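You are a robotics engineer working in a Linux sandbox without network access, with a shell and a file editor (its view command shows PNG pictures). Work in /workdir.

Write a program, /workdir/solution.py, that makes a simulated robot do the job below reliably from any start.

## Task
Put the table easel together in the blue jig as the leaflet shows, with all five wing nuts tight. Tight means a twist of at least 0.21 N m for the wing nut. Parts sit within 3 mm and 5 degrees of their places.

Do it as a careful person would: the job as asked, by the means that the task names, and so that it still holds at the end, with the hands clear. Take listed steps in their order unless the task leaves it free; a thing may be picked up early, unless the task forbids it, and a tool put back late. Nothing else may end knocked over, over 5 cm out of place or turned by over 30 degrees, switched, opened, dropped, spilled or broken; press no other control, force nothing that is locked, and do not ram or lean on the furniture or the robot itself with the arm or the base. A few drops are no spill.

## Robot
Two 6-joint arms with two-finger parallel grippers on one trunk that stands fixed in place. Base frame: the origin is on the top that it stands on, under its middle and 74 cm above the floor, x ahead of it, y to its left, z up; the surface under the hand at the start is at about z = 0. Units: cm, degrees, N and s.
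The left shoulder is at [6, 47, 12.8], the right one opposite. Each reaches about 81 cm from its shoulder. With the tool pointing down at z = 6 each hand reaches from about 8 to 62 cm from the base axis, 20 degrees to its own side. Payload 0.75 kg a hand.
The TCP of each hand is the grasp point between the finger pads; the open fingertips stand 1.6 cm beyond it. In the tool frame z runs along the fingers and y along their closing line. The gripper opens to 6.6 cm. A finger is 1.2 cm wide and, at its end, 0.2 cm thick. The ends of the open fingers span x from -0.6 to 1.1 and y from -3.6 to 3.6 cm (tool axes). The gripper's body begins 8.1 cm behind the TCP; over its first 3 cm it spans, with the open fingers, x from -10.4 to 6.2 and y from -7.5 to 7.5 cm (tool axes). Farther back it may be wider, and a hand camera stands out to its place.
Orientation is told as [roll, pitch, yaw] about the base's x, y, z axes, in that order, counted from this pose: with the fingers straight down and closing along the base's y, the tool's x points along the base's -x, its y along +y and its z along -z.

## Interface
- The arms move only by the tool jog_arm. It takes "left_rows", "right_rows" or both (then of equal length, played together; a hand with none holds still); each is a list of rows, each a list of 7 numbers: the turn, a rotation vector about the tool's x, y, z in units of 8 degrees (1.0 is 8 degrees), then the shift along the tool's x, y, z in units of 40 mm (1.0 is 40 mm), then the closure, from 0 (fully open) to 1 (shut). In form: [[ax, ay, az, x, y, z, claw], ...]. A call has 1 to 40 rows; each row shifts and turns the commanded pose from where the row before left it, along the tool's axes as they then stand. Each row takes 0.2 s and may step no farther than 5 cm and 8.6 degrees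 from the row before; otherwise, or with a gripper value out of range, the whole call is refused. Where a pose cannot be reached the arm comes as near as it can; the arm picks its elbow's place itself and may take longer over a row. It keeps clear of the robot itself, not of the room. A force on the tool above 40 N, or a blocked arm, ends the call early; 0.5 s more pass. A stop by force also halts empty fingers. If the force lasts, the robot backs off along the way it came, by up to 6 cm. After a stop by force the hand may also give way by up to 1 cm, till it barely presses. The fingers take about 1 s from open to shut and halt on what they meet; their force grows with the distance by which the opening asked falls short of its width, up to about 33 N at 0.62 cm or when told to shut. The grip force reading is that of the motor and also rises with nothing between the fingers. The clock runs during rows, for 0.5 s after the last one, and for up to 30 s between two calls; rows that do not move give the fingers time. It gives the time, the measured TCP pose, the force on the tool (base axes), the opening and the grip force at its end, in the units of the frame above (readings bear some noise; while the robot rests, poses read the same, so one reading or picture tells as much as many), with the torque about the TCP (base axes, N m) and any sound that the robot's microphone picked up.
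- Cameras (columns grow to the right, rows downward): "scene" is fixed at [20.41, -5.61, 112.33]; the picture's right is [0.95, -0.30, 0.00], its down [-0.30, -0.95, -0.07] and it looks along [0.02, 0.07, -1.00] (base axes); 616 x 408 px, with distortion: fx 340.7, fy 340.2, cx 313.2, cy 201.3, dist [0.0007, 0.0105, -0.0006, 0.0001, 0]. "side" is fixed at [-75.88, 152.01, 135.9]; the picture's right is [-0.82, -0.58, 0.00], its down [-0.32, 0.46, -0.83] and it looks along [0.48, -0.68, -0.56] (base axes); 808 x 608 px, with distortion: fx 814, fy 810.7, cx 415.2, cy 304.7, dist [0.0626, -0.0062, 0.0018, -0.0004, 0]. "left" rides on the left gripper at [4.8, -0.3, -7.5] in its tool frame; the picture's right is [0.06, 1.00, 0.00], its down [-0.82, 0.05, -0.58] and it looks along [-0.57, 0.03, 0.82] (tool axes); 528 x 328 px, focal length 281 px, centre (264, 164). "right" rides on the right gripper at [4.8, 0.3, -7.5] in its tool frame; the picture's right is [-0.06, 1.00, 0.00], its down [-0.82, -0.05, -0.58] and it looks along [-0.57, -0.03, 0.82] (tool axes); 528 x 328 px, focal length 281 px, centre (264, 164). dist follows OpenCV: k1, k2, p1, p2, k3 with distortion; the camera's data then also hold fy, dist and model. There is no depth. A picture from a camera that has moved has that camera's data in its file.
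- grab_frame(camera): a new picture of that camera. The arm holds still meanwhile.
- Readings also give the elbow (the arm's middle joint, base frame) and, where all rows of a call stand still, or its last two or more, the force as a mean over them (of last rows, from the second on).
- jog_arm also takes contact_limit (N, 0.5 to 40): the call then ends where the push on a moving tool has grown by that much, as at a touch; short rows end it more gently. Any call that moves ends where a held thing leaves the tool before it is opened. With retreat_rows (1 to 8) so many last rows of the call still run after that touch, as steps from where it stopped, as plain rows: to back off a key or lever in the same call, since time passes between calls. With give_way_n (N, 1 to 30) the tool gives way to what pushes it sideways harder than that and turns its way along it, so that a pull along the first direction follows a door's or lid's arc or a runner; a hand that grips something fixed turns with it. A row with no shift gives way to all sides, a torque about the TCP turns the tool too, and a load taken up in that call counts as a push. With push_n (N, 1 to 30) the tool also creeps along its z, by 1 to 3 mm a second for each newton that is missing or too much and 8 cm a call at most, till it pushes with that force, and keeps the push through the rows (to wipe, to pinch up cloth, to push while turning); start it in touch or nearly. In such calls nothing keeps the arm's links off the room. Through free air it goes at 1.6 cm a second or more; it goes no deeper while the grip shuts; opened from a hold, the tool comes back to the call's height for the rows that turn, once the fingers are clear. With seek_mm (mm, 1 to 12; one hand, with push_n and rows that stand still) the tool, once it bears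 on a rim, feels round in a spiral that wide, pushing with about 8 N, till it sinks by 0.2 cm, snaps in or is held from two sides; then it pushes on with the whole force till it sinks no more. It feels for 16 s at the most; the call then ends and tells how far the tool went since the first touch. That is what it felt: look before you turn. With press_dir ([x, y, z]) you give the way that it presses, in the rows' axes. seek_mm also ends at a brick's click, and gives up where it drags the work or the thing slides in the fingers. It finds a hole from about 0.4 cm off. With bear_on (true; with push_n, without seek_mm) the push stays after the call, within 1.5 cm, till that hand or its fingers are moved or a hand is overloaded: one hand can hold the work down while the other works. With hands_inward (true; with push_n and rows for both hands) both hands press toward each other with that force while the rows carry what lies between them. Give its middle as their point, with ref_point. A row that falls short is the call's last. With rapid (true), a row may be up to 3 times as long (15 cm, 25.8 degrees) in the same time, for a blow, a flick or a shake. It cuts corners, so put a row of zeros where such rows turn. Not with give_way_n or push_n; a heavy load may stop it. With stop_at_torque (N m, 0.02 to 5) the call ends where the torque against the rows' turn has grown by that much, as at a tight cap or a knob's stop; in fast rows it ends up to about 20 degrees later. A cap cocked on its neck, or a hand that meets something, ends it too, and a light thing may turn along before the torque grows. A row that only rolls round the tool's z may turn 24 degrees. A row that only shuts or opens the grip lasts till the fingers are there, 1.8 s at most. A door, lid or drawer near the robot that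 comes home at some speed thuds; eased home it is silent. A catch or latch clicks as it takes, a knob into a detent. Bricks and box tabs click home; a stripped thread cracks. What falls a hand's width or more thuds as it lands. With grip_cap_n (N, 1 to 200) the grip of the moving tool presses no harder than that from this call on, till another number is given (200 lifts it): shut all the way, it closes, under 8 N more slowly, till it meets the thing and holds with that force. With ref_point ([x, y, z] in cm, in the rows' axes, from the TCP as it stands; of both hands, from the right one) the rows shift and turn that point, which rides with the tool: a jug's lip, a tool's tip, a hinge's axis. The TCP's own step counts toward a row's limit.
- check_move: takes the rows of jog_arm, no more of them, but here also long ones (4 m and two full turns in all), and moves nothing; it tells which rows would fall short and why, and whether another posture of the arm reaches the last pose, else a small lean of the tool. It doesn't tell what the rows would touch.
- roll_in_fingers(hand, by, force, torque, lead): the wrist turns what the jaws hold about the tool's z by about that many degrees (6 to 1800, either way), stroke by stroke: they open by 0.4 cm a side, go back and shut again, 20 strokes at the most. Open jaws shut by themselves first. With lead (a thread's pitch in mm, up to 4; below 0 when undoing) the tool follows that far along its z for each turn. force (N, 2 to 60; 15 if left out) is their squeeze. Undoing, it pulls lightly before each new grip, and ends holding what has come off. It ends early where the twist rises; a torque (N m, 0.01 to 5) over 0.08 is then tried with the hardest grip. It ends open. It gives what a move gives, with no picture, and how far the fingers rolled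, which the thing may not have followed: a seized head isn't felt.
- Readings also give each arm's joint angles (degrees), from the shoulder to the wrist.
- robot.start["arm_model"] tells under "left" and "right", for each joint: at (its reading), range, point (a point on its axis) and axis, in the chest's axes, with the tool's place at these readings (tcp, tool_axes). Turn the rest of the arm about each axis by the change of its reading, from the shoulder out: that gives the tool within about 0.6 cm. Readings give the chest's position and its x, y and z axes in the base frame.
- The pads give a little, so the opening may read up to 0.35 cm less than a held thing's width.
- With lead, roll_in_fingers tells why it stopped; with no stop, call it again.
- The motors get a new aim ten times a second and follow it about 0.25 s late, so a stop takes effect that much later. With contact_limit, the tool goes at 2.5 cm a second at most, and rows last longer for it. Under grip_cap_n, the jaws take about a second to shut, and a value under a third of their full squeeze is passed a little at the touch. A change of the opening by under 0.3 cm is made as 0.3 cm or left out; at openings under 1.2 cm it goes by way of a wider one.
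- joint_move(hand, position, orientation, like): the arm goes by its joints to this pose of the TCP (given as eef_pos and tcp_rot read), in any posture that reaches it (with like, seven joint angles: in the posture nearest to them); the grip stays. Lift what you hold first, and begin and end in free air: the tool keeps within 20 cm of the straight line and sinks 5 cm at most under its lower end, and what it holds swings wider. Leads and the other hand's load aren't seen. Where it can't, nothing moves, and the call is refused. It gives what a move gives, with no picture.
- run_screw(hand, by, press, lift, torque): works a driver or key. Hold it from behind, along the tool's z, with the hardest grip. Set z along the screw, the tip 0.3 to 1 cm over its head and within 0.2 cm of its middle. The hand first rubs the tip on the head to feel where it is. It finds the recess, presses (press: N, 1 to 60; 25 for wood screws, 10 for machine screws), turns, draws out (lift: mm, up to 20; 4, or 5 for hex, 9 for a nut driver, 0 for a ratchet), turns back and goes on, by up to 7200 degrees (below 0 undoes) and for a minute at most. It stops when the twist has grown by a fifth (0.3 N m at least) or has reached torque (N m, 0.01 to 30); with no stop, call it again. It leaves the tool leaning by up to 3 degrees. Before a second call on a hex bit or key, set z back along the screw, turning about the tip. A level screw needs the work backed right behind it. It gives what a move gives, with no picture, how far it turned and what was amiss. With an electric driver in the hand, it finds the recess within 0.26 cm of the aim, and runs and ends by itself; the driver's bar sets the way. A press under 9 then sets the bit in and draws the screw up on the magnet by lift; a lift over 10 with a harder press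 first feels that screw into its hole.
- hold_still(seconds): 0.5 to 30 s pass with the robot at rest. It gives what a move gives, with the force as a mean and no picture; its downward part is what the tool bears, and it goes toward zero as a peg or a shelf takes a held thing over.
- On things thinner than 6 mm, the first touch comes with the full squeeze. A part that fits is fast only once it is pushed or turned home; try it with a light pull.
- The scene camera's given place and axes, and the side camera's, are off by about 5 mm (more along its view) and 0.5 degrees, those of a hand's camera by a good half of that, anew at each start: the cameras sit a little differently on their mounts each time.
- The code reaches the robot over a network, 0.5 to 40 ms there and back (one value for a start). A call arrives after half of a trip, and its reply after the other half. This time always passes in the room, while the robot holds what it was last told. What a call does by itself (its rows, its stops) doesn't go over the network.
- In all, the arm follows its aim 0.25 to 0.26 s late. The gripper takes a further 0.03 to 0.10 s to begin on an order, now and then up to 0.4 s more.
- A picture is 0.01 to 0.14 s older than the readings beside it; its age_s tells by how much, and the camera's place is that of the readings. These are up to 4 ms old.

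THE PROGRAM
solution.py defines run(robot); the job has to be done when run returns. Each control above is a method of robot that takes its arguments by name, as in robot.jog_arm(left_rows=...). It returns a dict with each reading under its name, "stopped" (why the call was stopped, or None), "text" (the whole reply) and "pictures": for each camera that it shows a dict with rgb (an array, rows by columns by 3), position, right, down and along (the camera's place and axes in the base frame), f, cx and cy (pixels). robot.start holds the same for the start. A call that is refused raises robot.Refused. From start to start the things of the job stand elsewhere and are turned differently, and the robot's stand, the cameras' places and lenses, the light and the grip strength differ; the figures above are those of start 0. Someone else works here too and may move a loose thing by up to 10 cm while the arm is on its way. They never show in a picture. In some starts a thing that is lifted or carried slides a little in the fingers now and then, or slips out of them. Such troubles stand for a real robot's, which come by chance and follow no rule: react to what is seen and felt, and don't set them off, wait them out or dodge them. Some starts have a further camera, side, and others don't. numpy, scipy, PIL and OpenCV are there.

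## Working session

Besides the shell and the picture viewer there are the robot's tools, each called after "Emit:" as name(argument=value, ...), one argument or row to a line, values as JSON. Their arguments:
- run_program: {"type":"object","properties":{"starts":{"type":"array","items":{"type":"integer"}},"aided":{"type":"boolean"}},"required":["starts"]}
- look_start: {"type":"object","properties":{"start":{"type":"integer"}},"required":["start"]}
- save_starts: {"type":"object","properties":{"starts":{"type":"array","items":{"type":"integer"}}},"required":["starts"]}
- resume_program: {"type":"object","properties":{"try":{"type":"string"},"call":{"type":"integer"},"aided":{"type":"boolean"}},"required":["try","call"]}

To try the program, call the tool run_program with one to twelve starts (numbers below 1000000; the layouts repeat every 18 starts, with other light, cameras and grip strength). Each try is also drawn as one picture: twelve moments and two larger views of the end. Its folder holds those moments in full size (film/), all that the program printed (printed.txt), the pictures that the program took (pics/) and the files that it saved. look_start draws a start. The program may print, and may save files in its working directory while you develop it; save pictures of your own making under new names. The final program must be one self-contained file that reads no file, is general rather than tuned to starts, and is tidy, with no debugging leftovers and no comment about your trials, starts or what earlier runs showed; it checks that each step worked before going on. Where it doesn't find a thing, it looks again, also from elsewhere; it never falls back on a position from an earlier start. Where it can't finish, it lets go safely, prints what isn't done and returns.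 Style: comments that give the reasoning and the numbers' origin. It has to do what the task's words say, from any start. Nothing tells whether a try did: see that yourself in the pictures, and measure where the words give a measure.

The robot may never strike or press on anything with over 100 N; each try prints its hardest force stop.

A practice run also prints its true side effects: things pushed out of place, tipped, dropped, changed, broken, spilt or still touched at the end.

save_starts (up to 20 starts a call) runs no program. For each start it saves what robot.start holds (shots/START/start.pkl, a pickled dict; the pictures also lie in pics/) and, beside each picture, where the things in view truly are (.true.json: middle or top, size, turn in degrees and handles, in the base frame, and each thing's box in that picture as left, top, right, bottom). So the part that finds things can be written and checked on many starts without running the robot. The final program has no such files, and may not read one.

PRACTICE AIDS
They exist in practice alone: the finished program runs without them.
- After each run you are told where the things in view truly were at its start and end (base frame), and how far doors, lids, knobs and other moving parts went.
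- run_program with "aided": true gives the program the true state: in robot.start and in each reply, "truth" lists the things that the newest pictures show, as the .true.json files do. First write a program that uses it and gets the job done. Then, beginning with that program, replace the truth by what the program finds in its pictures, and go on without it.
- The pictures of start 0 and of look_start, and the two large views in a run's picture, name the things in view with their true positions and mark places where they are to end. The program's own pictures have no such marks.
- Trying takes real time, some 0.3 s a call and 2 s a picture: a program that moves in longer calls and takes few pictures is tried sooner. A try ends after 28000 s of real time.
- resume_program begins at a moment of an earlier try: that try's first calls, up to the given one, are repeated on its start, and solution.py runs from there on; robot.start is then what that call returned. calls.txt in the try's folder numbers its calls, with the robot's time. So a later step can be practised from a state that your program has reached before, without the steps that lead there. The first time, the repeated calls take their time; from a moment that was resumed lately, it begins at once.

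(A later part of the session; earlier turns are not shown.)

```bash
cd /workdir && cat src/40_arm.py
```

```text
# ------------------------------------------------------------------ arms

# What must stay clear, in the tool frame: the gripper's body as the task gives
# it, with 1 cm more for the camera block on its -x side, and the wrist behind it.
BODY = np.vstack([np.vstack([corners, Solid(corners, BLACK, 2.5).edges[:, :3]])
                  for corners in (box((-11.4, 6.2), (-3, 3), (-8.1, -13)), box((-4, 4), (-7.5, 7.5), (-8.1, -13)),
                                  box((-4.5, 4.5), (-4.5, 4.5), (-13, -24)))])


def hand_points(opening):
    return np.vstack([BODY, both_fingers(BLADE, opening)])


class Trouble(Exception):
    """A step did not work; whoever catches this looks again or gives up."""


class Unreachable(Trouble):
    """The arm has no posture for what was asked; nothing has moved."""


class Room:
    """The free space. The bench's corner and the leaflet lie at fixed distances from where the jig was set out."""

    def __init__(self, things):
        self.jig = np.array([25.0, 0])     # the tightest case, until the jig has been seen
        self.things, self.charted, self.chart = things, None, None

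    @property
    def relief(self):
        state = [thing.T.tobytes() for thing in self.things()]
        if state != self.charted:
            self.charted, self.chart = state, Relief(self.things())
        return self.chart

    def open_at(self, points):
        """Which points are clear of the walls, the slanting leaflet, the arms' feet and the camera's pole."""
        x, y, z = np.moveaxis(points, -1, 0)
        jig_x, jig_y = self.jig
        behind = np.where(abs(y - jig_y) < 32, jig_x + 18.5 + 0.5 * z, jig_x + 39)
        return (y > jig_y - 55.5) & (x < behind) & (np.hypot(x, y) > 6.5 - 2.3 * ramp(z, 7, 10)) & (np.hypot(x - 6, abs(y) - 47) > 7.5)

    def on_table(self, points):
        """Which points lie over open table; the floor beyond its edges is as warm in colour as wood."""
        return self.open_at(points) & (points[..., 0] > 3) & (points[..., 1] < self.jig[1] + 60)

    def spares_arm(self, side, q, opening, margin=0.0):
        """Whether a posture keeps the elbow off the side wall, and the hand off the arm's own foot.

        Near its foot an arm leans back; its elbow is about 5 cm thick. The robot
        keeps the hand 1.5 cm off the foot, a cone 20 cm wide and 8 cm high."""
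        points = app(tool_of(side, q), hand_points(opening))
        foot = np.where(points[..., 2] < 9.5, 11.3 - 0.07 * points[..., 2], 7.5)
        return ((elbow_of(side, q)[..., 1] > self.jig[1] - 50.6 + margin)
                & (norm(points[..., :2] - SHOULDER[side][:2]) > foot + margin).all(-1))


class Arm:
    """One arm. Poses given to it and by it are true poses, corrected by its calibration."""

    def __init__(self, robot, side, room):
        self.robot, self.side, self.room = robot, side, room
        self.offsets, self.shift = np.zeros(6), np.zeros(3)   # of the joints' zeros, and of the arm's foot
        self.take(robot.start)
        self.aim = self.read
        self.given_mount = self.mount = inv(self.read) @ View(robot.start["pictures"][side], self.opening).read
        self.gape = min(self.opening, OPEN)       # the opening that is asked for
        self.cast = None                          # how red this arm's camera shows grey
        self.pressed = 0.0                        # how far the last descent's aim went on after the touch

    def take(self, reply):
        roll, pitch, yaw = np.array(reply[self.side + "_tcp_rot"]) * DEG
        self.read = pose(reply[self.side + "_eef_pos"], turn(Z * yaw) @ turn(Y * pitch) @ turn(X * roll) @ DOWN)
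        self.opening = reply[self.side + "_opening"]
        self.force, self.torque = np.array(reply[self.side + "_force"]), np.array(reply[self.side + "_ft_torque"])

    def as_true(self, T):
        return pose(self.shift) @ tool_of(self.side, joints_of(self.side, T) + self.offsets)

    def as_read(self, T):
        return tool_of(self.side, self.joints(T))

    def joints(self, T):
        return joints_of(self.side, pose(-self.shift) @ T) - self.offsets

    @property
    def T(self):
        return self.as_true(self.read)

    def strain(self, poses, opening, margin=5):
        """How awkward each of a stack of poses is: near the joints' ends, or with the gripper's body near the ground.

        It is infinite where the arm cannot go, keeping margin degrees from those ends."""
        q = self.joints(poses)
        play = np.minimum(q - LOWEST, HIGHEST - q) / DEG
        strain, k = np.full(len(poses), np.inf), np.flatnonzero((play > margin).all(1) & (poses[:, 2, 2] < -np.cos(57 * DEG)))
        k = k[self.room.open_at(app(poses[k], hand_points(opening))).all(1)]
        k = k[self.room.spares_arm(self.side, q[k], opening, 0.2)]
        headroom = self.room.relief.headroom(app(poses[k], BODY), 1)
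        strain[k] = np.where(headroom > 0.7, 2 * (ramp(-play[k], -25, 0) ** 2).sum(1) + ramp(-headroom, -2.2, -0.7), np.inf)
        return strain

    def reaches(self, T, opening, margin=5):
        return self.strain(T[None], opening, margin)[0] < np.inf

    # -------------------------------------------------------------- moving

    def rows(self, aims):
        """Rows that take the tool through these aims, which are poses as read."""
        rows = []
        for aim in aims:
            step, self.aim = inv(self.aim) @ aim, aim
            rows.append([*map(float, np.r_[turn_of(step) / DEG / 8, step[:3, 3] / 4, 1 - self.gape / OPEN])])
        return rows

    def play(self, rows, **options):
        """Gives why the arm stopped early, or None."""
        for first in range(0, len(rows), 40):
            try:
                reply = self.robot.jog_arm(**{self.side + "_rows": rows[first:first + 40]}, **options)
            except self.robot.Refused as refusal:
                raise Trouble(f"the {self.side} arm refused a move: {refusal}")
            self.take(reply)
            stopped = reply["stopped"] or ("out of reach" if "out of reach" in reply["text"] else None)
            if stopped:
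                self.aim = self.read     # a stop drops the command
                return stopped
        return None

    def gripping(self, opening):
        """A row that only works the fingers."""
        self.gape = opening
        return [[0, 0, 0, 0, 0, 0, float(1 - opening / OPEN)]]

    def rolling(self, angle, per_row=23 * DEG):
        """Rows that only roll the wrist, to this angle of its joint."""
        by = angle - joints_of(self.side, self.aim)[5]
        count = int(abs(by) / per_row) + 1
        self.aim = self.aim @ pose(R=turn(Z * by))
        return [[0, 0, float(by / count / DEG / 8), 0, 0, 0, float(1 - self.gape / OPEN)]] * count

    def follow(self, aims):
        stopped = self.play(self.rows(aims) + self.gripping(self.gape))
        if stopped:
            raise Trouble(f"the {self.side} arm was stopped: {stopped}")

    def way(self, start, end, step):
        """Aims from start to end: the place goes straight, the axes as the joints take them, so no joint wraps."""
        q0, q1 = joints_of(self.side, start), joints_of(self.side, end)
        fine = np.linspace(0, 1, 25)
        axes = [tool_of(self.side, q0 + s * (q1 - q0))[:3, :3] for s in fine]
        swing = max(norm(turn_of(a.T @ b)) for a, b in zip(axes, axes[1:])) * 24 / DEG
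        n = int(np.ceil(max(norm(end[:3, 3] - start[:3, 3]) / step, swing / 7.5, 1)))
        # Half steps at both ends ease the start and the stop.
        shares = (np.arange(n) + 0.5) / n if n > 2 else np.arange(1, n) / n
        return [pose(start[:3, 3] + s * (end[:3, 3] - start[:3, 3]), tool_of(self.side, q0 + s * (q1 - q0))[:3, :3])
                for s in shares] + [end]

    def eased(self, T):
        """The pose as read, shifted level along the arm until the arm can take it."""
        wrist = T[:3, 3] - T[:3, 2] * HAND - SHOULDER[self.side]
        out = unit(wrist * (1, 1, 0))
        T = moved(T, -out * max(0, norm(wrist[:2]) - np.sqrt(max(0, 59.9 ** 2 - wrist[2] ** 2))))
        for _ in range(80):
            q = joints_of(self.side, T)
            if q[2] < HIGHEST[2] - DEG and self.room.spares_arm(self.side, q, max(self.gape, self.opening)):
                break
            T = moved(T, out * 0.2)
        return T

    def course(self, poses, step):
        """The aims that lead through these poses."""
        aims = [self.eased(self.as_read(poses[0]))]
        for before, T in zip(poses, poses[1:]):
            if not np.allclose(before, T):
                aims += map(self.eased, self.way(aims[-1], self.eased(self.as_read(T)), step))
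        return aims

    def faults(self, route, points):
        """At how many of a route's aims a joint would pass its range, or these points of the tool would touch."""
        aims = np.array(self.course(route, 3))
        q, swept = joints_of(self.side, aims), app(self.as_true(aims), points)
        return (3 * ((q < LOWEST) | (q > HIGHEST)).any(1).sum() + (~self.room.open_at(swept).all(1)).sum()
                + (self.room.relief.headroom(swept, 1) < 0.6).sum())

    def travel(self, T, height, load=np.zeros((0, 3)), step=3.5):
        """Up to at least this height, across, and down to T. load lists points of what the tool carries.

        Where the direct way would touch something, the tool goes higher, or does its turning over open ground."""
        here, points = self.as_true(self.aim), np.vstack([hand_points(self.gape), load])
        best = np.inf, None
        for yard, lift in ((0, 0), (0, 3), (18, 0), (33, 0), (18, 4), (33, 4), (0, 7)):
            start, end = (raised(P, max(0, height + lift - P[2, 3])) for P in (here, T))
            over = self.room.jig[0] - 3, np.sign(SHOULDER[self.side][1]) * yard, max(start[2, 3], end[2, 3])
            route = [start, pose(over, start[:3, :3]), pose(over, end[:3, :3]), end] if yard else [start, end]
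            best = min(best, (self.faults(route, points), route), key=lambda entry: entry[0])
            if best[0] == 0:
                break
        if best[0]: note("route", faults=int(best[0]), n=len(best[1]), why=why_route(self, best[1], points))
        self.follow(self.course([here, *best[1], T], step))

    def miss(self, T):
        """The step that the tool still has to make to T, by the readings."""
        return gap(self.as_read(T), self.read)

    def nudged(self, step):
        """The aim for a small step from where the tool is. It moves by the same joint angles, so it keeps its lead."""
        change = joints_of(self.side, moved(self.read, step)) - joints_of(self.side, self.read)
        return self.eased(tool_of(self.side, np.clip(joints_of(self.side, self.aim) + change, LOWEST + DEG, HIGHEST - DEG)))

    def withdraw(self, distance):
        heights = np.linspace(0, distance, int(distance / 0.7) + 2)[1:]
        self.follow([self.nudged(Z * height) for height in heights])

    def correction(self, T):
        """The sideways and turning step toward T, less what is too small for the sticking joints to follow."""
        miss = self.miss(T)
        out = unit((T[:3, 3] - SHOULDER[self.side]) * (1, 1, 0))
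        along = out * (miss[:3] @ out)
        parts = (along, 0.02), (miss[:3] * (1, 1, 0) - along, 0.025), (miss[3:5], 0.5 * DEG), (miss[5:], 0.08 * DEG)
        along, across, tip, swing = (part * max(0, 1 - slack / (norm(part) + 1e-9)) for part, slack in parts)
        step = np.r_[along + across, tip, swing]
        return step / max(1, norm(step[:3]) / 1.5, norm(step[3:]) / DEG / 5)

    def sink(self, T, meet=0.0, within=0.1, press=4):
        """Come down onto T, steering until the height meet above it. Gives how far above T the tool ends.

        The soft joints rest millimetres off their aim, but keep that lead while
        they go on one way; so the steps shrink toward the meeting and never go
        back. A touch is told by the upward force passing that of friction by press."""
        friction, waits, behind = 4.0, 0, 0.0
        for _ in range(70):
            miss = self.miss(T)
            height = -miss[2]
            if height < 0.05 or behind > 1.8 or (behind > 0.2 and self.force[2] > friction + press):
                break
            step = self.correction(T) * (0.8 if height > meet + 1 else 0.55 if height > meet - 0.1 else 0)
            down = max(0.14, 0.27 * (height - meet - 0.3)) if height > meet - 0.3 else min(0.25, height + 0.05)
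            if 0 < height - meet < 0.5 and norm(miss[:2]) > within and waits < 4:
                down, waits = 0.03, waits + 1
            self.follow([self.nudged(step - np.r_[0, 0, down, 0, 0, 0])])
            gone = height + self.miss(T)[2]
            behind = max(0, behind + 0.8 * down - gone)
            if gone > 0.6 * down and height > meet + 0.4:
                friction = max(friction, self.force[2])
        self.pressed = behind / 0.8
        return -self.miss(T)[2]

    def grip(self, opening):
        self.play(self.gripping(opening))

    # -------------------------------------------------------------- seeing

    def see(self):
        view = View(self.robot.grab_frame(camera=self.side)["pictures"][self.side], self.opening)
        view.cast = self.cast
        self.settle_view(view)
        return view

    def settle_view(self, view):
        view.place(self.as_true(view.read @ inv(self.given_mount)), self.mount)

    def calibrate_mount(self, views):
        """Find the camera's true place on the hand from the fingers' outline, which all pictures share."""
        fingers = Thing("fingers", np.eye(4), blade_outline())
        for view in views:
            view.T, view.open = self.given_mount, np.ones_like(view.open)
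        fit = Fit([(view, fingers) for view in views], [], (0.2, 0.2, 0.2, 0.1, 0.1, 0.1), (24, 20, 14, 10, 6, 4, 3, 2))
        self.mount = inv(fingers.T) @ self.given_mount
        for view in views:
            self.settle_view(view)
        return fit.score

    def calibrate_joints(self, sightings, jig, jig_is_known):
        """Find the joints' zero errors that make all sightings of the jig agree, and the jig's place if it is new.

        A sighting is a view, the jig's pose fitted in it, and that fit's information."""
        terms = []
        for view, seen, information in sightings:
            lever = np.eye(6)
            lever[:3, 3:] = np.cross(view.T[:3, 3] - app(seen, jig.shape.middle), np.eye(3))
            # Constant zero errors leave about 0.7 mm and 0.15 degrees of a camera's pose unexplained.
            spread = lever @ np.linalg.inv(information) @ lever.T + np.diag([0.07] * 3 + [0.15 * DEG] * 3) ** 2
            terms.append((joints_of(self.side, view.read @ inv(self.given_mount)), inv(seen) @ view.T,
                          np.linalg.cholesky(np.linalg.inv(spread)).T))
        # The first arm sets the frame; the second one's foot may stand a centimetre or two off in it.
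        scale = np.r_[np.array([1, 1, 1, 2.5, 2.5, 2.5]) * DEG,
                      (1.5, 1.5, 0.3, 0, 0, 0) if jig_is_known else (0, 0, 0.3, 5, 5, 0.3)]
        flat = level(*jig.T[:2, 3], 0, heading(jig.T[:3, 0]))

        def unpack(x):
            offsets, shift, (dx, dy, yaw) = np.split(x * scale, (6, 9))
            return offsets, shift, moved(flat, np.array([dx, dy, 0, 0, 0, yaw]))

        def misfit(x):
            offsets, shift, T = unpack(x)
            return np.concatenate([x] + [weight @ gap(T @ camera, pose(shift) @ tool_of(self.side, q + offsets) @ self.mount)
                                         for q, camera, weight in terms])

        solution = least_squares(misfit, np.zeros(12), loss="soft_l1", f_scale=2)
        self.offsets, self.shift, jig.T = unpack(solution.x)
        return np.sqrt(np.mean(solution.fun[12:] ** 2))

    def viewpoint(self, point, R, distance, row=100):
        """The tool pose with axes R whose camera sees the point at this distance, mid-picture in this row."""
        sight = app(self.mount, unit(np.array([0, (row - 164) / 281, 1])) * distance)
        return pose(point - R @ sight, R)

    def glance(self, point, distance, yaw, pitch=0, roll=0, row=100, floor=14):
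        """Picture a point from the reachable pose nearest to the one wished for (pitch and roll in degrees)."""
        point = np.asarray(point, float)
        sideways = np.cross(unit((point - SHOULDER[self.side]) * (1, 1, 0)), Z)
        changes = sorted(box((0, 1, -1, 2, -2, 3, -3), (0, 1, -1, 2, -2, 3, -3, 4, -4), (0, 1, 2, -1, -2)), key=lambda c: np.dot(c, c))
        for swing, lean, nearer in changes:
            R = hanging(yaw + swing * 20 * DEG, sideways * lean * 8 * DEG) @ turn(np.array([roll, pitch, 0]) * DEG)
            T = self.viewpoint(point, R, distance * (1 - 0.1 * nearer), row)
            tips = app(T, both_fingers(BLADE, self.gape))
            if self.reaches(T, self.gape) and self.room.relief.headroom(tips, 2) > 1.5:
                self.travel(T, floor)
                return self.see()
        raise Unreachable(f"the {self.side} camera cannot look at {np.round(point)}")

    def bearing(self, point):
        return heading(point - SHOULDER[self.side])
```

```bash
cd /workdir && cat src/50_look.py
```

```text
# ------------------------------------------------------------------ keeping track of things

LONG_PARTS = {"ledge": 1, "head rail": 1, "leg": 2, "mast": 1, "prop": 1}


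class Bench:
    """Both arms, and what is known of the things around them."""

    def __init__(self, robot):
        self.jig, self.built, self.loose, self.boards = None, [], [], []
        self.room = Room(self.world)
        self.right, self.left = self.arms = [Arm(robot, side, self.room) for side in ("right", "left")]
        self.busy = set(self.arms)
        self.last_seen = {}

    def world(self, but=None):
        return [thing for thing in [self.jig] + self.built + self.loose + self.boards if thing and thing is not but]

    def forget(self, thing):
        self.loose = [other for other in self.loose if other is not thing]

    def use(self, arm):
        """Send the other arm out of the way, to a place over its own side of the table."""
        for other in self.busy - {arm}:
            s = np.sign(SHOULDER[other.side][1])
            other.travel(pose((30, s * 36, 24), hanging(-s * 20 * DEG)), 20)
        self.busy = {arm} - {None}
        return arm

    def onlooker(self, point):
        """The arm on a point's side of the table, ready to look; near the middle, the one that is at work."""
        arm = max(self.arms, key=lambda arm: point[1] * np.sign(SHOULDER[arm.side][1]) + 12 * (arm in self.busy))
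        self.use(arm).gape = OPEN
        return arm

    # -------------------------------------------------------------- the jig

    def calibrate(self, arm):
        """Look at the jig from six sides, to find the errors of this arm's joints and camera."""
        self.use(arm).grip(OPEN)
        known, s = self.jig is not None, np.sign(SHOULDER[arm.side][1])
        middle = np.array([30, -4, PLATE])
        views = [arm.glance(middle, 36, arm.bearing(middle), row=130)]
        arm.calibrate_mount(views)
        seen = find_jig(views[0])
        fit = Fit([(views[0], seen)], [], (2, 2, 2, 4, 4, 4), (20, 16, 12, 10, 8, 6, 4, 3, 2, 2))
        sightings, scores = [(views[0], seen.T, fit.information)], [fit.score]
        if not known:
            self.jig = Thing("jig", seen.T)
        arm.calibrate_joints(sightings, self.jig, known)
        for x, y, distance, swing, pitch, roll in ((7, 5, 21, -55, 0, 0), (6, -2, 24, 10, -20, 0), (-7, -4, 23, -25, 0, 20),
                                                   (-7, 6, 20, 60, 0, 0), (0, 6, 24, 140, 15, -15)):
            if not known:
                self.room.jig = self.jig.T[:2, 3]
            point = app(self.jig.T, (x, s * y, 2))
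            views.append(arm.glance(point, distance, arm.bearing(point) - s * swing * DEG, pitch, roll))
            seen = Thing("jig", self.jig.T)
            fit = Fit([(views[-1], seen)], [], (1, 1, 1, 2, 2, 2), (14, 10, 8, 6, 4, 3, 2, 2))
            scores.append(fit.score)
            if fit.score > 0.5:
                sightings.append((views[-1], seen.T, fit.information))
                arm.calibrate_joints(sightings, self.jig, known)
        mount = arm.calibrate_mount(views)
        misfit = arm.calibrate_joints(sightings, self.jig, known)
        note("calibrated", scores=np.array(scores + [mount]), misfit=misfit, jig=self.jig.T[:2, 3])

    def sight_jig(self, view, others=()):
        """The rigid step that takes the jig, with all that is built in it, to where this view shows it.

        It is mostly this posture's share of the calibration error. A step too
        large for that means that the jig has slid, and its place is updated."""
        group = [self.jig] + self.built
        for doubt, radii in (((0.15, 0.15, 0.1, 0.1, 0.1, 0.3), (8, 6, 4, 3, 2, 2)),
                             ((1, 1, 0.1, 0.1, 0.1, 3), (24, 20, 14, 10, 6, 4, 3, 2))):
            seen = [Thing(thing.kind, thing.T) for thing in group]
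            fit = Fit([(view, thing) for thing in seen], seen + self.loose + self.boards + list(others), doubt, radii)
            if fit.score > 0.55:
                break
        if fit.score < 0.6: note("jig", None, view, fit, moved=gap(seen[0].T, self.jig.T))
        if fit.score < 0.45:
            return np.eye(4)
        flat = level(*seen[0].T[:2, 3], 0, heading(seen[0].T[:3, 0]))
        if norm(app(flat, self.jig.shape.corners) - self.jig.corners).max() > 0.5:
            slide = flat @ inv(self.jig.T)
            note("JIG SLID", None, view, fit, by=gap(flat, self.jig.T))
            for thing in group:
                thing.T = slide @ thing.T
        return seen[0].T @ inv(self.jig.T)

    # -------------------------------------------------------------- from afar

    def overview(self, arm, points, yaws):
        """Far pictures of these points, and the plan of the table round them."""
        self.use(arm).gape = OPEN
        views = [arm.glance((*point, 2), 38, yaw, 12, row=60) for point, yaw in zip(points, yaws)]
        if arm.cast is None:
            # Most of what an overview shows is grey board and grey-green table.
            arm.cast = np.median([np.median(view.tones[view.open, 1]) for view in views])
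            for view in views:
                view.cast = arm.cast
        return views, Plan(np.min(points, 0) - 23, np.max(points, 0) + 23, 0.25, self.room)

    def side_view(self, arm):
        s = np.sign(SHOULDER[arm.side][1])
        points = [self.room.jig + (1 + 6 * (-1) ** k, s * (24.5 + 7 * k)) for k in range(4)]
        return self.overview(arm, points, [-s * 90 * DEG] * 4)

    def round_view(self, point):
        arm = self.onlooker(point)
        return self.overview(arm, [point[:2]] * 3, arm.bearing(point) + np.array([-60, 0, 60]) * DEG)

    def survey(self, arm, board, kinds):
        """Find a board and the parts that lie on an arm's side."""
        views, plan = self.side_view(arm)
        self.boards += filter(None, [find_board(board, plan, views, self.world())])
        self.review(views, plan, kinds)

    def lacking(self, kinds):
        return [kind for kind in kinds if sum(thing.kind == kind for thing in self.built + self.loose) < LONG_PARTS[kind]]

    def review(self, views, plan, kinds=LONG_PARTS):
        """Bring the map up to date: drop what is no longer where it was, and take in what is new."""
        for part in [thing for thing in self.loose if plan.covers(thing.middle) and thing.kind != "washer"]:
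            seen = Thing(part.kind, part.T)
            rating = rate_long(seen, views, self.world(part)) if part.kind in LONG_PARTS else 0
            if part.kind in LONG_PARTS: note("still?", part, rating=rating, moved=norm(seen.corners - part.corners).max())
            if rating < 0.4 or norm(seen.corners - part.corners).max() > 1.2:
                self.forget(part)
        tried = []
        while self.lacking(kinds) and len(tried) < 8:
            # Parts lie on the table or a board; one that has been dropped may lie across the jig.
            heights = (2, 4.5, 7) if self.built else (2,)
            places = [(share, place) for share, place in find_oblongs(self.lacking(kinds), plan, views, self.world(), heights)
                      if share > 0.3 and all(norm(place[:2, 3] - other[:2, 3]) > 1.5 for other in tried)]
            if not places:
                break
            tried.append(places[0][1])
            note("oblong", None, views[len(tried) % len(views)], share=float(places[0][0]), p=tried[-1][:3, 3], yaw=heading(tried[-1][:3, 0]) / DEG)
            self.identify(tried[-1], self.lacking(kinds))
        self.add_lumps(plan, views)

    def add_lumps(self, plan, views):
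        """Warm patches that are neither a known thing nor a rim of one count as lumps."""
        known = [thing for thing in self.built + self.loose if thing.kind in ("nut", "lump")]
        lumps = [lump for lump in find_lumps(plan, views, self.world())
                 if all(norm(lump.middle[:2] - other.middle[:2]) > 2.1 for other in known)]
        if lumps: note("lumps", at=" ".join("%.0f,%.0f,%.0f" % tuple(lump.T[:3, 3]) for lump in lumps))
        self.loose += lumps

    # -------------------------------------------------------------- from near

    def close_views(self, point, distance, yaw, spread, pitch, row):
        """Two pictures of a point, from either side of yaw; none if the camera cannot get there."""
        arm = self.onlooker(point)
        yaw = arm.bearing(point) if yaw is None else min(
            yaw + np.arange(-2, 3) * np.pi, key=lambda either: abs(either - arm.bearing(point)))
        try:
            views = [arm.glance(point, distance, yaw + s * spread * DEG, pitch, row=row, floor=10) for s in (-1, 1)]
        except Unreachable:
            return []
        for board in self.boards:
            seen = Thing(board.kind, board.T)
            fit = Fit([(view, seen) for view in views], self.world(board), (0.4, 0.4, 0.01, 0.02, 0.02, 1), (10, 8, 6, 4, 3, 2))
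            if fit.count > 30 and fit.score > 0.4:
                board.T = seen.T
        return views

    def identify(self, place, kinds):
        """Find out which long part lies on an oblong and which way round, with its length across the pictures."""
        views = self.close_views(place[:3, 3], 24, heading(place[:3, 1]), 25, 5, 90)
        rated = [(rate_long(part, views, self.world()), part)
                 for kind in kinds for part in long_guesses(kind, place, self.room.relief) if views]
        rating, part = max(rated, key=lambda entry: entry[0], default=(0, None))
        if rating > 0.45:
            self.loose.append(part)
        if views: note("is", part, views[0], p=part.middle, tilt=tilt(part.T), all=" ".join("%s%.2f" % (t.kind[:3], r) for r, t in sorted(rated, key=lambda e: -e[0])[:4]), second=dump(views[1]))

    def examine(self, thing):
        """The wing nut that lies at or near a thing's place, which it replaces in the map; or None."""
        self.forget(thing)
        views = self.close_views(thing.middle, 17, None, 50, -8, 130)
        if not views:
            return None
        plan = Plan(thing.middle[:2] - 7, thing.middle[:2] + 7, 0.25, self.room)
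        self.loose = [other for other in self.loose if other.kind != "lump" or norm(other.middle - thing.middle) > 5]
        nut = find_nut(thing.middle, views, self.world())
        self.loose += filter(None, [nut])
        self.add_lumps(plan, views)
        dump(views[1])
        return nut

    def locate_washer(self):
        """Look on its stand or where it last was, then ever farther from there."""
        for washer in [thing for thing in self.loose if thing.kind == "washer"]:
            self.forget(washer)
        board = next((thing for thing in self.boards if thing.kind == "rail board"), self.jig)
        first = self.last_seen.get("washer", app(board.T, STAND))
        grid = first * (1, 1, 0) + np.array(box(np.arange(-4, 5) * 11, np.arange(-7, 8) * 11, (0,)))
        for point in sorted(grid[self.room.on_table(grid)], key=lambda point: norm(point - first))[:30]:
            point[2] = self.room.relief.under(point, 0.6)
            views = self.close_views(point, 20, None, 40, 0, 100)
            found = [find_washer(view, point, 7, self.world()) for view in views]
            if found: note("washer?", found[0][1], views[0], scores=np.array([f[0] for f in found]), a=found[0][1].middle, b=found[1][1].middle, second=dump(views[1]))
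            if found and min(score for score, _ in found) > 0.45 and norm(found[0][1].middle - found[1][1].middle) < 0.8:
                washer = Thing("washer", level(*(found[0][1].T + found[1][1].T)[:3, 3] / 2, heading(board.T[:3, 0])))
                self.loose.append(washer)
                off = (washer.middle - app(board.T, STAND)) * (1, 1, 0)
                if norm(off) < 1.5 and "washer" not in self.last_seen:
                    # Untouched, it marks its stand's place better than the board's far edges do.
                    board.T, washer.T[2, 3] = moved(board.T, off), STAND[2]
                return washer
        raise Trouble("the washer is nowhere to be seen")

    def locate(self, kind, avoid):
        """A loose part of this kind, the nearest to the jig first but last those at places to avoid."""
        if kind == "washer":
            return self.locate_washer()
        front = app(self.jig.T, (-14, 0, 0))
        for search in (None, lambda: self.side_view(self.right), lambda: self.round_view(self.jig.middle),
                       lambda: self.round_view(front), lambda: self.side_view(self.left)):
            if search:
                self.review(*search())
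            for _ in range(10):
                parts = [thing for thing in self.loose if thing.kind == kind or (thing.kind, kind) == ("lump", "nut")]
                if not parts:
                    break
                part = min(parts, key=lambda thing: norm(thing.middle - self.jig.middle)
                           + 100 * sum(norm(thing.middle - place) < 2 for place in avoid))
                part = self.examine(part) if kind == "nut" else part
                if part:
                    return part
        raise Trouble(f"no {kind} is to be seen")

    def refit(self, view, part):
        """Correct a loose part's place by a picture from just above it. Gives whether it is there."""
        world, before = self.world(part), part.middle
        if part.kind == "washer":
            score, seen = find_washer(view, part.T[:3, 3], 0.6, world)
            part.T = moved(part.T, (seen.middle - before) * (1, 1, 0))
            note("hover", part, view, score=score, moved=part.middle - before)
            return score > 0.4
        if part.kind == "nut":
            # Its wings are so thin that their edges are told apart only once the silhouette is in place.
            window = Window(view, before, world)
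            area, shift = window.match(part.shape, part.T[:3, :3])
            part.T = moved(part.T, view.point(view.pixel(before + shift @ window.axes), before[2]) - before)
            fit = Fit([(view, part)], world, (0.1, 0.1, 0.01, 0.1, 0.1, 4), (5, 4, 3, 2, 2))
            note("hover", part, view, fit, area=area, moved=part.middle - before)
            return area > 1 and fit.score > 0.3
        fit = Fit([(view, part)], world, (0.5, 0.5, 0.15, 1, 1, 2), (20, 14, 10, 6, 4, 3, 2, 2))
        note("hover", part, view, fit, marks=fit.marks, moved=part.middle - before)
        return fit.score > 0.45
```

```bash
cd /workdir && cat src/60_handle.py
```

```text
# ------------------------------------------------------------------ ways to hold things

WIDTH = {"ledge": 2.0, "head rail": 2.2, "leg": 2.0, "mast": 2.2, "prop": 1.8, "washer": 2 * WASHER_RADIUS, "nut": 2 * NUT_BODY}
CARRY = 8.8      # a carried part's underside stays this high: above the tallest stud with its nut
AROUND = np.arange(12) * 30 * DEG


@dataclass(eq=False)
class Hold:
    """One way to hold a part. G is the tool's pose in the part's frame; the lower the cost, the safer the hold."""
    G: np.ndarray
    width: float
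    cost: float
    firm: bool = True            # whether the pads square the part up, so that its pose in the hand is known
    arm: Arm = None
    opening: float = OPEN        # of the fingers on their way down
    goal: np.ndarray = None      # the part's pose at the end of the move

    def plus(self, cost, **changes):
        return replace(self, cost=self.cost + cost, **changes)


def cheapest(holds):
    return min(holds, key=lambda hold: hold.cost, default=None)


def pinch(point, yaw, lean):
    """The tool pose with the pads over a point and their lowest corners at its height, the camera looking toward yaw.

    A negative lean (degrees, about the closing line) lowers the camera's side of the hand."""
    R = hanging(yaw) @ turn(Y * lean * DEG)
    T = pose(point - R @ (TIP_X - 0.48 * np.clip(lean / 40, -1, 1), 0, TIP), R)
    return raised(T, point[2] - app(T, FINGERTIP)[:, 2].min())


def holds_across(kind, places, yaws, leans):
    """Holds across a rail or slat; the first place and an upright hand are best."""
    height = 1.9 if kind == "ledge" else 0.25      # clear of the jig's guides, or of what a slat lies on
    return [Hold(pinch(np.array([x, 0, height]), yaw, lean), WIDTH[kind], 0.1 * abs(x - places[0]) + (lean / 40) ** 2)
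            for x in places for yaw in yaws for lean in leans]


def seating_holds(kind):
    """The holds in which a part can be put into its seat while the camera sees both."""
    if kind in ("ledge", "head rail"):
        return [hold for yaw, s in ((0, 1), (np.pi, -1))
                for hold in holds_across(kind, s * np.array([1.0, -0.5, 2.5]), (yaw,), (0, -10, 10, -20, 20, -30))]
    if kind in LONG_PARTS:
        places = (-10, -12, -8, -14) if kind == "prop" else (LEG_HOLE if kind == "leg" else MAST_HOLE) + np.array([2.5, 1.5, 4])
        return holds_across(kind, places, (0,), (0, -10, 10, -20))
    if kind == "washer":
        # On its stand the fingers can go down past it on both sides; elsewhere they go down to the ground.
        return [Hold(pinch(Z * height, yaw, lean), WIDTH[kind], cost + (lean / 20) ** 2) for lean in (0, -8, 8, -15, 15)
                for height, yaws, cost in ((-0.3, (0, np.pi), 0), (0, AROUND, 1.5)) for yaw in yaws]
    # A nut is held by its body, with the wrist's axis through its wings, so that rolling the wrist turns it.
    holds = []
    for yaw in (0, np.pi):
        for lean in (0, -4, 4, -7, 7, -10, 10, -13, 13):
            T = pinch(np.zeros(3), yaw, lean)
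            holds.append(Hold(moved(T, -app(T, (0.1, 0, TIP - 1)) * (1, 1, 0)), WIDTH[kind], (lean / 8) ** 2 + 3 * (abs(lean) > 10)))
    return holds


def shifting_holds(part, ground):
    """Any holds that will do for laying a part somewhere else as it is."""
    if part.kind in LONG_PARTS:
        return holds_across(part.kind, part.shape.middle[0] + np.array([0, -3, 3, -6, 6, -9]), (0, np.pi), (0, -15, 15, -30))
    holds = []
    for yaw in heading(part.T[:3, 0]) + np.arange(24) * 15 * DEG:
        # A nut is pinched best along its wings or across them, and round its body; else toward one wing.
        skew = abs(np.sin(2 * (yaw - heading(part.T[:3, 0])))) * (part.kind == "nut")
        line, along = turn(Z * yaw)[:, 1], turn(Z * yaw)[:, 0]
        spread = (part.corners - part.middle) @ line
        for off in (0, -0.7, 0.7) if part.kind == "nut" else (0,):
            point = part.middle + line * (spread.max() + spread.min()) / 2 + along * off
            for rise, lean in ((rise, lean) for rise in (0, 0.3, 0.6, 1.1) for lean in (0, -15, 15, -30, 30)):
                if ground + rise < part.corners[:, 2].max() - 0.25 and (rise == 0 or abs(lean) < 20):
                    T = pinch(np.r_[point[:2], ground + rise], yaw, lean)
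                    holds.append(Hold(inv(part.T) @ T, np.ptp(spread), 2 * skew + 3 * abs(off) + 2 * rise + (lean / 30) ** 2, False))
    return holds


def righting_holds(part, ground, leans=(0, 15, 25, 30, 35, -15, -30, -40, -46, -52)):
    """Holds along the x axis of a part that lies on its side, about which the hand can then swing it upright.

    The gripper's body lets the hand lean by 35 degrees to one side and by 55 to the other."""
    if part.kind != "nut":
        foot = Z * (part.shape.solids[0].corners[:, 2].max() + 0.15)
        return [Hold(pinch(foot, yaw, lean), 0.5, (lean / 60) ** 2, False)
                for yaw in (np.pi / 2, -np.pi / 2) for lean in (30, 40, 45, -40, -48, -55)]
    point, yaw = np.r_[app(part.T, Z * WING_TIP[1])[:2], ground], heading(np.cross(part.T[:3, 0], Z))
    return [Hold(inv(part.T) @ pinch(point, yaw + swing, lean), 2 * WING_TIP[0], (lean / 40) ** 2, False)
            for swing in (0, np.pi) for lean in leans]


# ------------------------------------------------------------------ moving things

class Hands(Bench):
    def __init__(self, robot):
        super().__init__(robot)
        self.part = self.hold = None      # what is being worked on, and how it is held
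        self.taken_at = None              # the tool's pose when it last closed on a part
        self.mishaps = []                 # such poses that did not work out

    # -------------------------------------------------------------- planning

    def with_arms(self, holds):
        return [replace(hold, arm=arm) for hold in holds for arm in self.arms]

    def strain(self, hold, places, lift=3):
        """How awkward the hold is with the part at each of a stack of places, and up to lift above them."""
        poses = places @ hold.G
        strain = hold.arm.strain(poses, hold.width + 1.2)
        k = np.flatnonzero(strain < np.inf)
        strain[k[hold.arm.strain(raised(poses[k], lift), hold.width + 1.2, 2) == np.inf]] = np.inf
        return strain

    def takes(self, part, holds):
        """The best of the holds for taking the part where it lies, each with an opening that its neighbours allow."""
        found, relief = [], Relief(self.world(part))
        for hold in sorted(holds, key=lambda hold: hold.cost):
            T = part.T @ hold.G
            if found and hold.cost > found[0].cost + 3:
                break
            if norm(T[:2, 3] - SHOULDER[hold.arm.side][:2]) > 75 or relief.headroom(app(T, both_fingers(LOWER_BLADE, hold.width))) < -0.12:
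                continue
            for play, margin, cost in ((1.8, 0.4, 0), (1.2, 0.4, 0.3), (1.2, 0.2, 0.8), (0.8, 0.2, 1.3), (0.8, 0, 2.5)):
                if relief.headroom(app(T, both_fingers(LOWER_BLADE, hold.width + play)), margin) > -0.12:
                    cost += self.strain(hold, part.T[None])[0]
                    cost += sum(norm(gap(T, other) * (1, 1, 1, 8, 8, 8)) < 1.5 for other in self.mishaps)
                    found += [hold.plus(cost, opening=hold.width + play)] * int(cost < np.inf)
                    break
        return sorted(found, key=lambda hold: hold.cost)[:12]

    def delivers(self, holds, goals, costs, lift=3):
        """Those of the holds that can bring the part to one of the goals, each with its best goal."""
        totals = [costs + self.strain(hold, goals, lift) for hold in holds]
        return [hold.plus(total.min(), goal=goals[total.argmin()]) for hold, total in zip(holds, totals) if total.min() < np.inf]

    def berths(self, part, relief):
        """Level poses (cost, pose) of a long part's middle where it is borne on both sides and has nothing in its way."""
        low, high = part.shape.corners.min(0) - part.shape.middle, part.shape.corners.max(0) - part.shape.middle
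        own = np.array(box(np.arange(low[0] - 1.5, high[0] + 1.5, 0.4), np.linspace(low[1] - 1.5, high[1] + 1.5, 9), (0,)))
        spread = np.minimum(0.25 * (high - low), 3)[:2]
        places = [(0, 0), (-19, 0), (-21, 0)] + [(x, s * y) for x in (0, 6, -6) for y in (25, 30, 35, 40) for s in (1, -1)]
        for x, y in places:
            for yaw in (90, -90) if y == 0 else (0, 90, 180, -90):
                T = self.jig.T @ level(x, y, 0, yaw * DEG)
                heights = relief.under(app(T, own))
                bearing = own[heights > heights.max() - 0.15, :2]
                if (bearing.min(0) < -spread).all() and (bearing.max(0) > spread).all() and self.room.on_table(app(T, own)).all():
                    yield norm(T[:3, 3] - part.middle) / 40, raised(T, heights.max())

    def clearings(self, part, relief, arms):
        """Level poses (cost, pose) for a small part on flat ground in reach of all the arms.

        The best have room for it to tumble and for a leaning hand, and lie at an easy reach."""
        points = Plan((8, -50), (55, 50), 2).at(0).reshape(-1, 3)
        points[:, 2] = relief.under(points)
        reach = np.max([norm(points[:, :2] - SHOULDER[arm.side][:2]) for arm in arms], 0)
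        drops, bumps = ([abs(relief.under(points, s * r) - points[:, 2]) > 0.1 for r in radii]
                        for s, radii in ((-1, (1.8, 3)), (1, (2.4, 4, 6))))
        walled = 1 - self.room.open_at(points[:, None] + np.array(disc(0, 6, 13))).mean(1)
        way = norm(points - part.middle)
        cost = drops[1] + 1.0 * bumps[1] + 0.5 * bumps[2] + 4 * walled + ((reach - 34) / 20) ** 2 + way / 40
        cost[drops[0] | bumps[0] | (relief.under(points, 4) > points[:, 2] + 2.6) | ~self.room.on_table(points + 3 * X) | (way < 3)] = np.inf
        return [(cost[k], level(*points[k], yaw)) for k in np.argsort(cost)[:50] for yaw in AROUND if cost[k] < np.inf]

    def best_shift(self, part, holds, stances, onward=()):
        """The cheapest hold, with its goal, for laying a part down elsewhere in one of the stances (cost, turn).

        If there are onward holds, the part must then lie so that one of those can take it."""
        relief, found = Relief(self.world(part)), []
        stances = [(cost, pose(-R @ part.shape.middle * (1, 1, 0) - Z * (part.shape.corners @ R.T)[:, 2].min(), R))
                   for cost, R in stances]
        for arm in self.arms:
            own = self.takes(part, [replace(hold, arm=arm) for hold in holds])
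            spots = own and list(self.berths(part, relief) if part.kind in LONG_PARTS else
                                 self.clearings(part, relief, [arm, min(onward, key=lambda hold: (hold.cost, hold.arm is not arm)).arm] if onward else [arm]))
            if spots:
                costs, goals = map(np.array, zip(*((a + b, spot @ stance) for a, spot in spots for b, stance in stances)))
                if onward:
                    costs += np.min([hold.cost + self.strain(hold, goals) for hold in onward], 0)
                found += self.delivers(own, goals, costs)
        return cheapest(found)

    def plan_shift(self, part, onward):
        """How to bring a part nearer to being taken to its seat: stand it up, hand it over or lay it in the open."""
        ground = min(part.corners[:, 2].min(), Relief(self.world(part)).under(part.middle, 0.4))
        as_it_is = [(0, turn(Z * -heading(part.T[:3, 0])) @ part.T[:3, :3])]
        if tilt(part.T) < 25:
            holds = shifting_holds(part, ground) + (seating_holds(part.kind) if part.kind == "nut" else [])
            return self.best_shift(part, holds, [(0, np.eye(3))], onward) or self.best_shift(part, holds, [(0, np.eye(3))])
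        # Let go at up to 50 degrees, a nut rights itself; the ledge at up to 28.
        rests = (0, 15, 25, 32, 39) if part.kind == "nut" else (0, 10, 18)
        stances = [((rest / 25) ** 2, turn(X * rest * DEG * np.sign(part.T[2, 1]))) for rest in rests]
        hold = self.best_shift(part, righting_holds(part, ground), stances) if abs(part.T[2, 0]) < 0.25 else None
        if part.kind in LONG_PARTS or (hold and hold.cost < 4):
            return hold
        # Laid in the open first, a nut is easier to stand up.
        holds = shifting_holds(part, ground)
        easy = self.with_arms([replace(hold, cost=0) for hold in righting_holds(part, ground, (30, -46))])
        rough = self.best_shift(part, holds, as_it_is, easy) or self.best_shift(part, holds, as_it_is)
        return hold if hold and not (rough and rough.cost + 3 < hold.cost) else rough

    # -------------------------------------------------------------- doing

    def pick(self, part, hold):
        arm, small = self.use(hold.arm), part.kind not in LONG_PARTS
        self.taken_at = part.T @ hold.G
        arm.gape = hold.opening
        arm.travel(raised(self.taken_at, 4.5), CARRY + 3)
        if not self.refit(arm.see(), part):
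            self.forget(part)
            raise Trouble(f"the {part.kind} is no longer where it was")
        T = part.T @ hold.G
        # Small parts lie so low that the fingers go down until they touch the ground.
        grounded = small and Relief(self.world(part)).headroom(app(T, both_fingers(FINGERTIP, hold.opening))) < 0.15
        short = arm.sink(raised(T, -0.35 * grounded), 0.5 + 0.2 * grounded, 0.12 if small else 0.2) - 0.35 * grounded
        if short > 0.55:
            raise Trouble(f"the fingers met something {short:.1f} cm too high beside the {part.kind}")
        arm.grip(0)
        note("gripped", part, short=short, opening=arm.opening, miss=arm.miss(T), pressed=arm.pressed, F=arm.force[2])
        # The pads give by up to 0.35 cm.
        if not (hold.width - 0.45 < arm.opening < hold.width + 0.2 if hold.firm else arm.opening > 0.06):
            raise Trouble(f"the fingers did not close on the {part.kind}")
        # The pads turn the part square to themselves and take it to the middle; the rest stays as it was.
        slip = gap(inv(T) @ raised(arm.T, -short * grounded), np.eye(4))
        hold.G = hold.G @ moved(np.eye(4), slip * (1, 0, 1, 0, 1, 0))
        self.forget(part)
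        self.hold, self.taken_at = hold, arm.T
        arm.withdraw(3)

    def carry(self, goal):
        """Bring the held part to goal, low over everything else."""
        arm, there = self.hold.arm, goal @ self.hold.G
        load = app(inv(self.hold.G), self.part.shape.corners)
        height = CARRY + max(T[2, 3] - app(T, load)[:, 2].min() for T in (arm.T, there))
        arm.travel(there, height, load, 2.5)

    def let_go(self, lift=3):
        hold, self.hold = self.hold, None
        self.part.T = hold.arm.T @ inv(hold.G)
        hold.arm.grip(max(hold.arm.opening + 1.3, hold.opening * (not hold.firm)))
        hold.arm.withdraw(lift)

    def lay(self, goal):
        """Put the held part down at goal. One that is to right itself is let go just short of the ground."""
        arm, part = self.hold.arm, self.part
        self.carry(raised(goal, 2))
        beyond = 0.2 if self.hold.firm else -0.05
        short = arm.sink(raised(goal, -beyond) @ self.hold.G, 0.2, 0.3)
        note("laid", part, short=short - beyond, pressed=arm.pressed, opening=arm.opening, F=arm.force[2])
        self.let_go()
        part.T = raised(part.T, beyond - short)
        if tilt(goal) < 45 and abs(goal[2, 0]) < 0.01:
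            part.T = level(*part.T[:2, 3], part.corners[:, 2].min(), heading(part.T[:3, 0]))
        self.loose.append(part)

    def fetch(self, kind, goals):
        """Take a part of this kind in a hold that can bring it to one of the goals, after shifting it if need be."""
        onward = self.delivers(self.with_arms(seating_holds(kind)), np.array(goals), 0, 2.5 if kind == "nut" else 4)
        if not onward:
            raise Trouble(f"no hand reaches the {kind}'s seat")
        self.part = self.locate(kind, [T[:3, 3] for T in self.mishaps])
        for _ in range(6):
            part = self.part
            direct = cheapest(self.takes(part, onward)) if tilt(part.T) < 25 else None
            shift = None if direct and direct.cost < max(4, cheapest(onward).cost + 2.5) else self.plan_shift(part, onward)
            hold = direct if direct and not (shift and shift.cost < direct.cost) else shift
            if not hold:
                self.taken_at = part.T
                raise Trouble(f"no hand can take the {kind} as it lies")
            note("plan" if hold is direct else "shift", part, arm=hold.arm.side, cost=hold.cost, at=hold.G[:3, 3], lean=180 - tilt(part.T @ hold.G), then=180 - tilt(hold.goal @ hold.G), rest=tilt(hold.goal), to=app(hold.goal, part.shape.middle), w=hold.width, open=hold.opening)
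            self.pick(part, hold)
            if hold is direct:
                return
            self.lay(hold.goal)
            self.last_seen[kind] = part.T[:3, 3]
            self.part = self.examine(part) if kind == "nut" else self.locate_washer() if kind == "washer" else part
            if not self.part:
                raise Trouble("the nut has rolled away")
        raise Trouble(f"the {kind} does not come to lie as it should")

    def feel_hold(self, view):
        """Measure how the part sits between the fingers. The pads fix it across; it may have slid or tipped along them."""
        hold, part = self.hold, self.part
        spin = 5 if part.kind == "nut" else 0.7
        tips = 2 if part.kind in LONG_PARTS else 4
        for wide in (1, 3):
            part.T = view.tool @ inv(hold.G)
            radii = (12, 8, 6, 4, 3, 2) if part.kind in LONG_PARTS else (8, 6, 4, 3, 2, 2)
            fit = Fit([(view, part)], self.world(), (0.3 * wide, 0.05, 0.15 * wide, 0.7, tips * wide, spin),
                      (24, 18) * (wide > 1) + radii, view.tool[:3, :3])
            note("held", part, view, fit, marks=fit.marks, G=gap(inv(view.tool) @ part.T, inv(hold.G)))
            if fit.score > 0.45:
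                hold.G = inv(part.T) @ view.tool
                return
        raise Trouble(f"the {part.kind} does not sit in the fingers as it should")

    def sighted(self, seat):
        """The tool pose that puts the held part in its seat (a pose in the jig's frame), by a new picture of both."""
        view = self.hold.arm.see()
        self.feel_hold(view)
        return self.sight_jig(view, [self.part]) @ self.jig.T @ seat @ self.hold.G

    def set_down(self, seat, depth):
        """Lower the held part into its seat; depth is how far it sinks once it meets its studs or guides."""
        arm, kind = self.hold.arm, self.part.kind
        self.carry(raised(self.jig.T @ seat, depth + 2.6))
        for _ in range(6):
            arm.sink(raised(self.sighted(seat), depth + 1), 0, 0.3)
            T = self.sighted(seat)
            if not arm.reaches(T, arm.opening, 1):
                break
            short = arm.sink(raised(T, -0.2), depth + 0.2, 0.09 if kind in LONG_PARTS else 0.07) - 0.2
            note("lowered", self.part, short=short, miss=arm.miss(T), force=arm.force, pressed=arm.pressed)
            # A nut sinks too little for its height to tell, so a picture must show it on the stud's axis.
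            aside = norm(arm.miss(self.sighted(seat))[:2]) if kind == "nut" else 0
            if kind == "nut": note("aside", aside=aside, tr=tr("wing nut", self.part.middle))
            if short < max(0.45, depth - 1) and aside < 0.15:
                return
            arm.withdraw(depth + 3.2 - short)
        raise Trouble(f"the {kind} does not go into its seat")

    def recover(self):
        """After a mishap: put back what is still held, free the hands, and look at the place afresh."""
        if self.taken_at is not None:
            self.mishaps.append(self.taken_at)
        place = self.part.middle if self.part else self.jig.middle
        if self.hold:
            place = self.hold.arm.T[:3, 3]
            try:
                self.hold.arm.grip(0)
                if self.hold.arm.opening > 0.06:
                    self.hold.arm.withdraw(2)
                    self.lay(self.taken_at @ inv(self.hold.G))
                    place = self.part.middle
            except Trouble as trouble:
                print("While putting it back:", trouble)
        if self.part:
            self.last_seen[self.part.kind] = place
        self.free_hands()
        self.review(*self.round_view(place))

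    def free_hands(self):
        self.part = self.hold = self.taken_at = None
        for arm in self.busy:
            arm.grip(min(OPEN, max(arm.gape, arm.opening + 1.2)))
            arm.withdraw(3)
```

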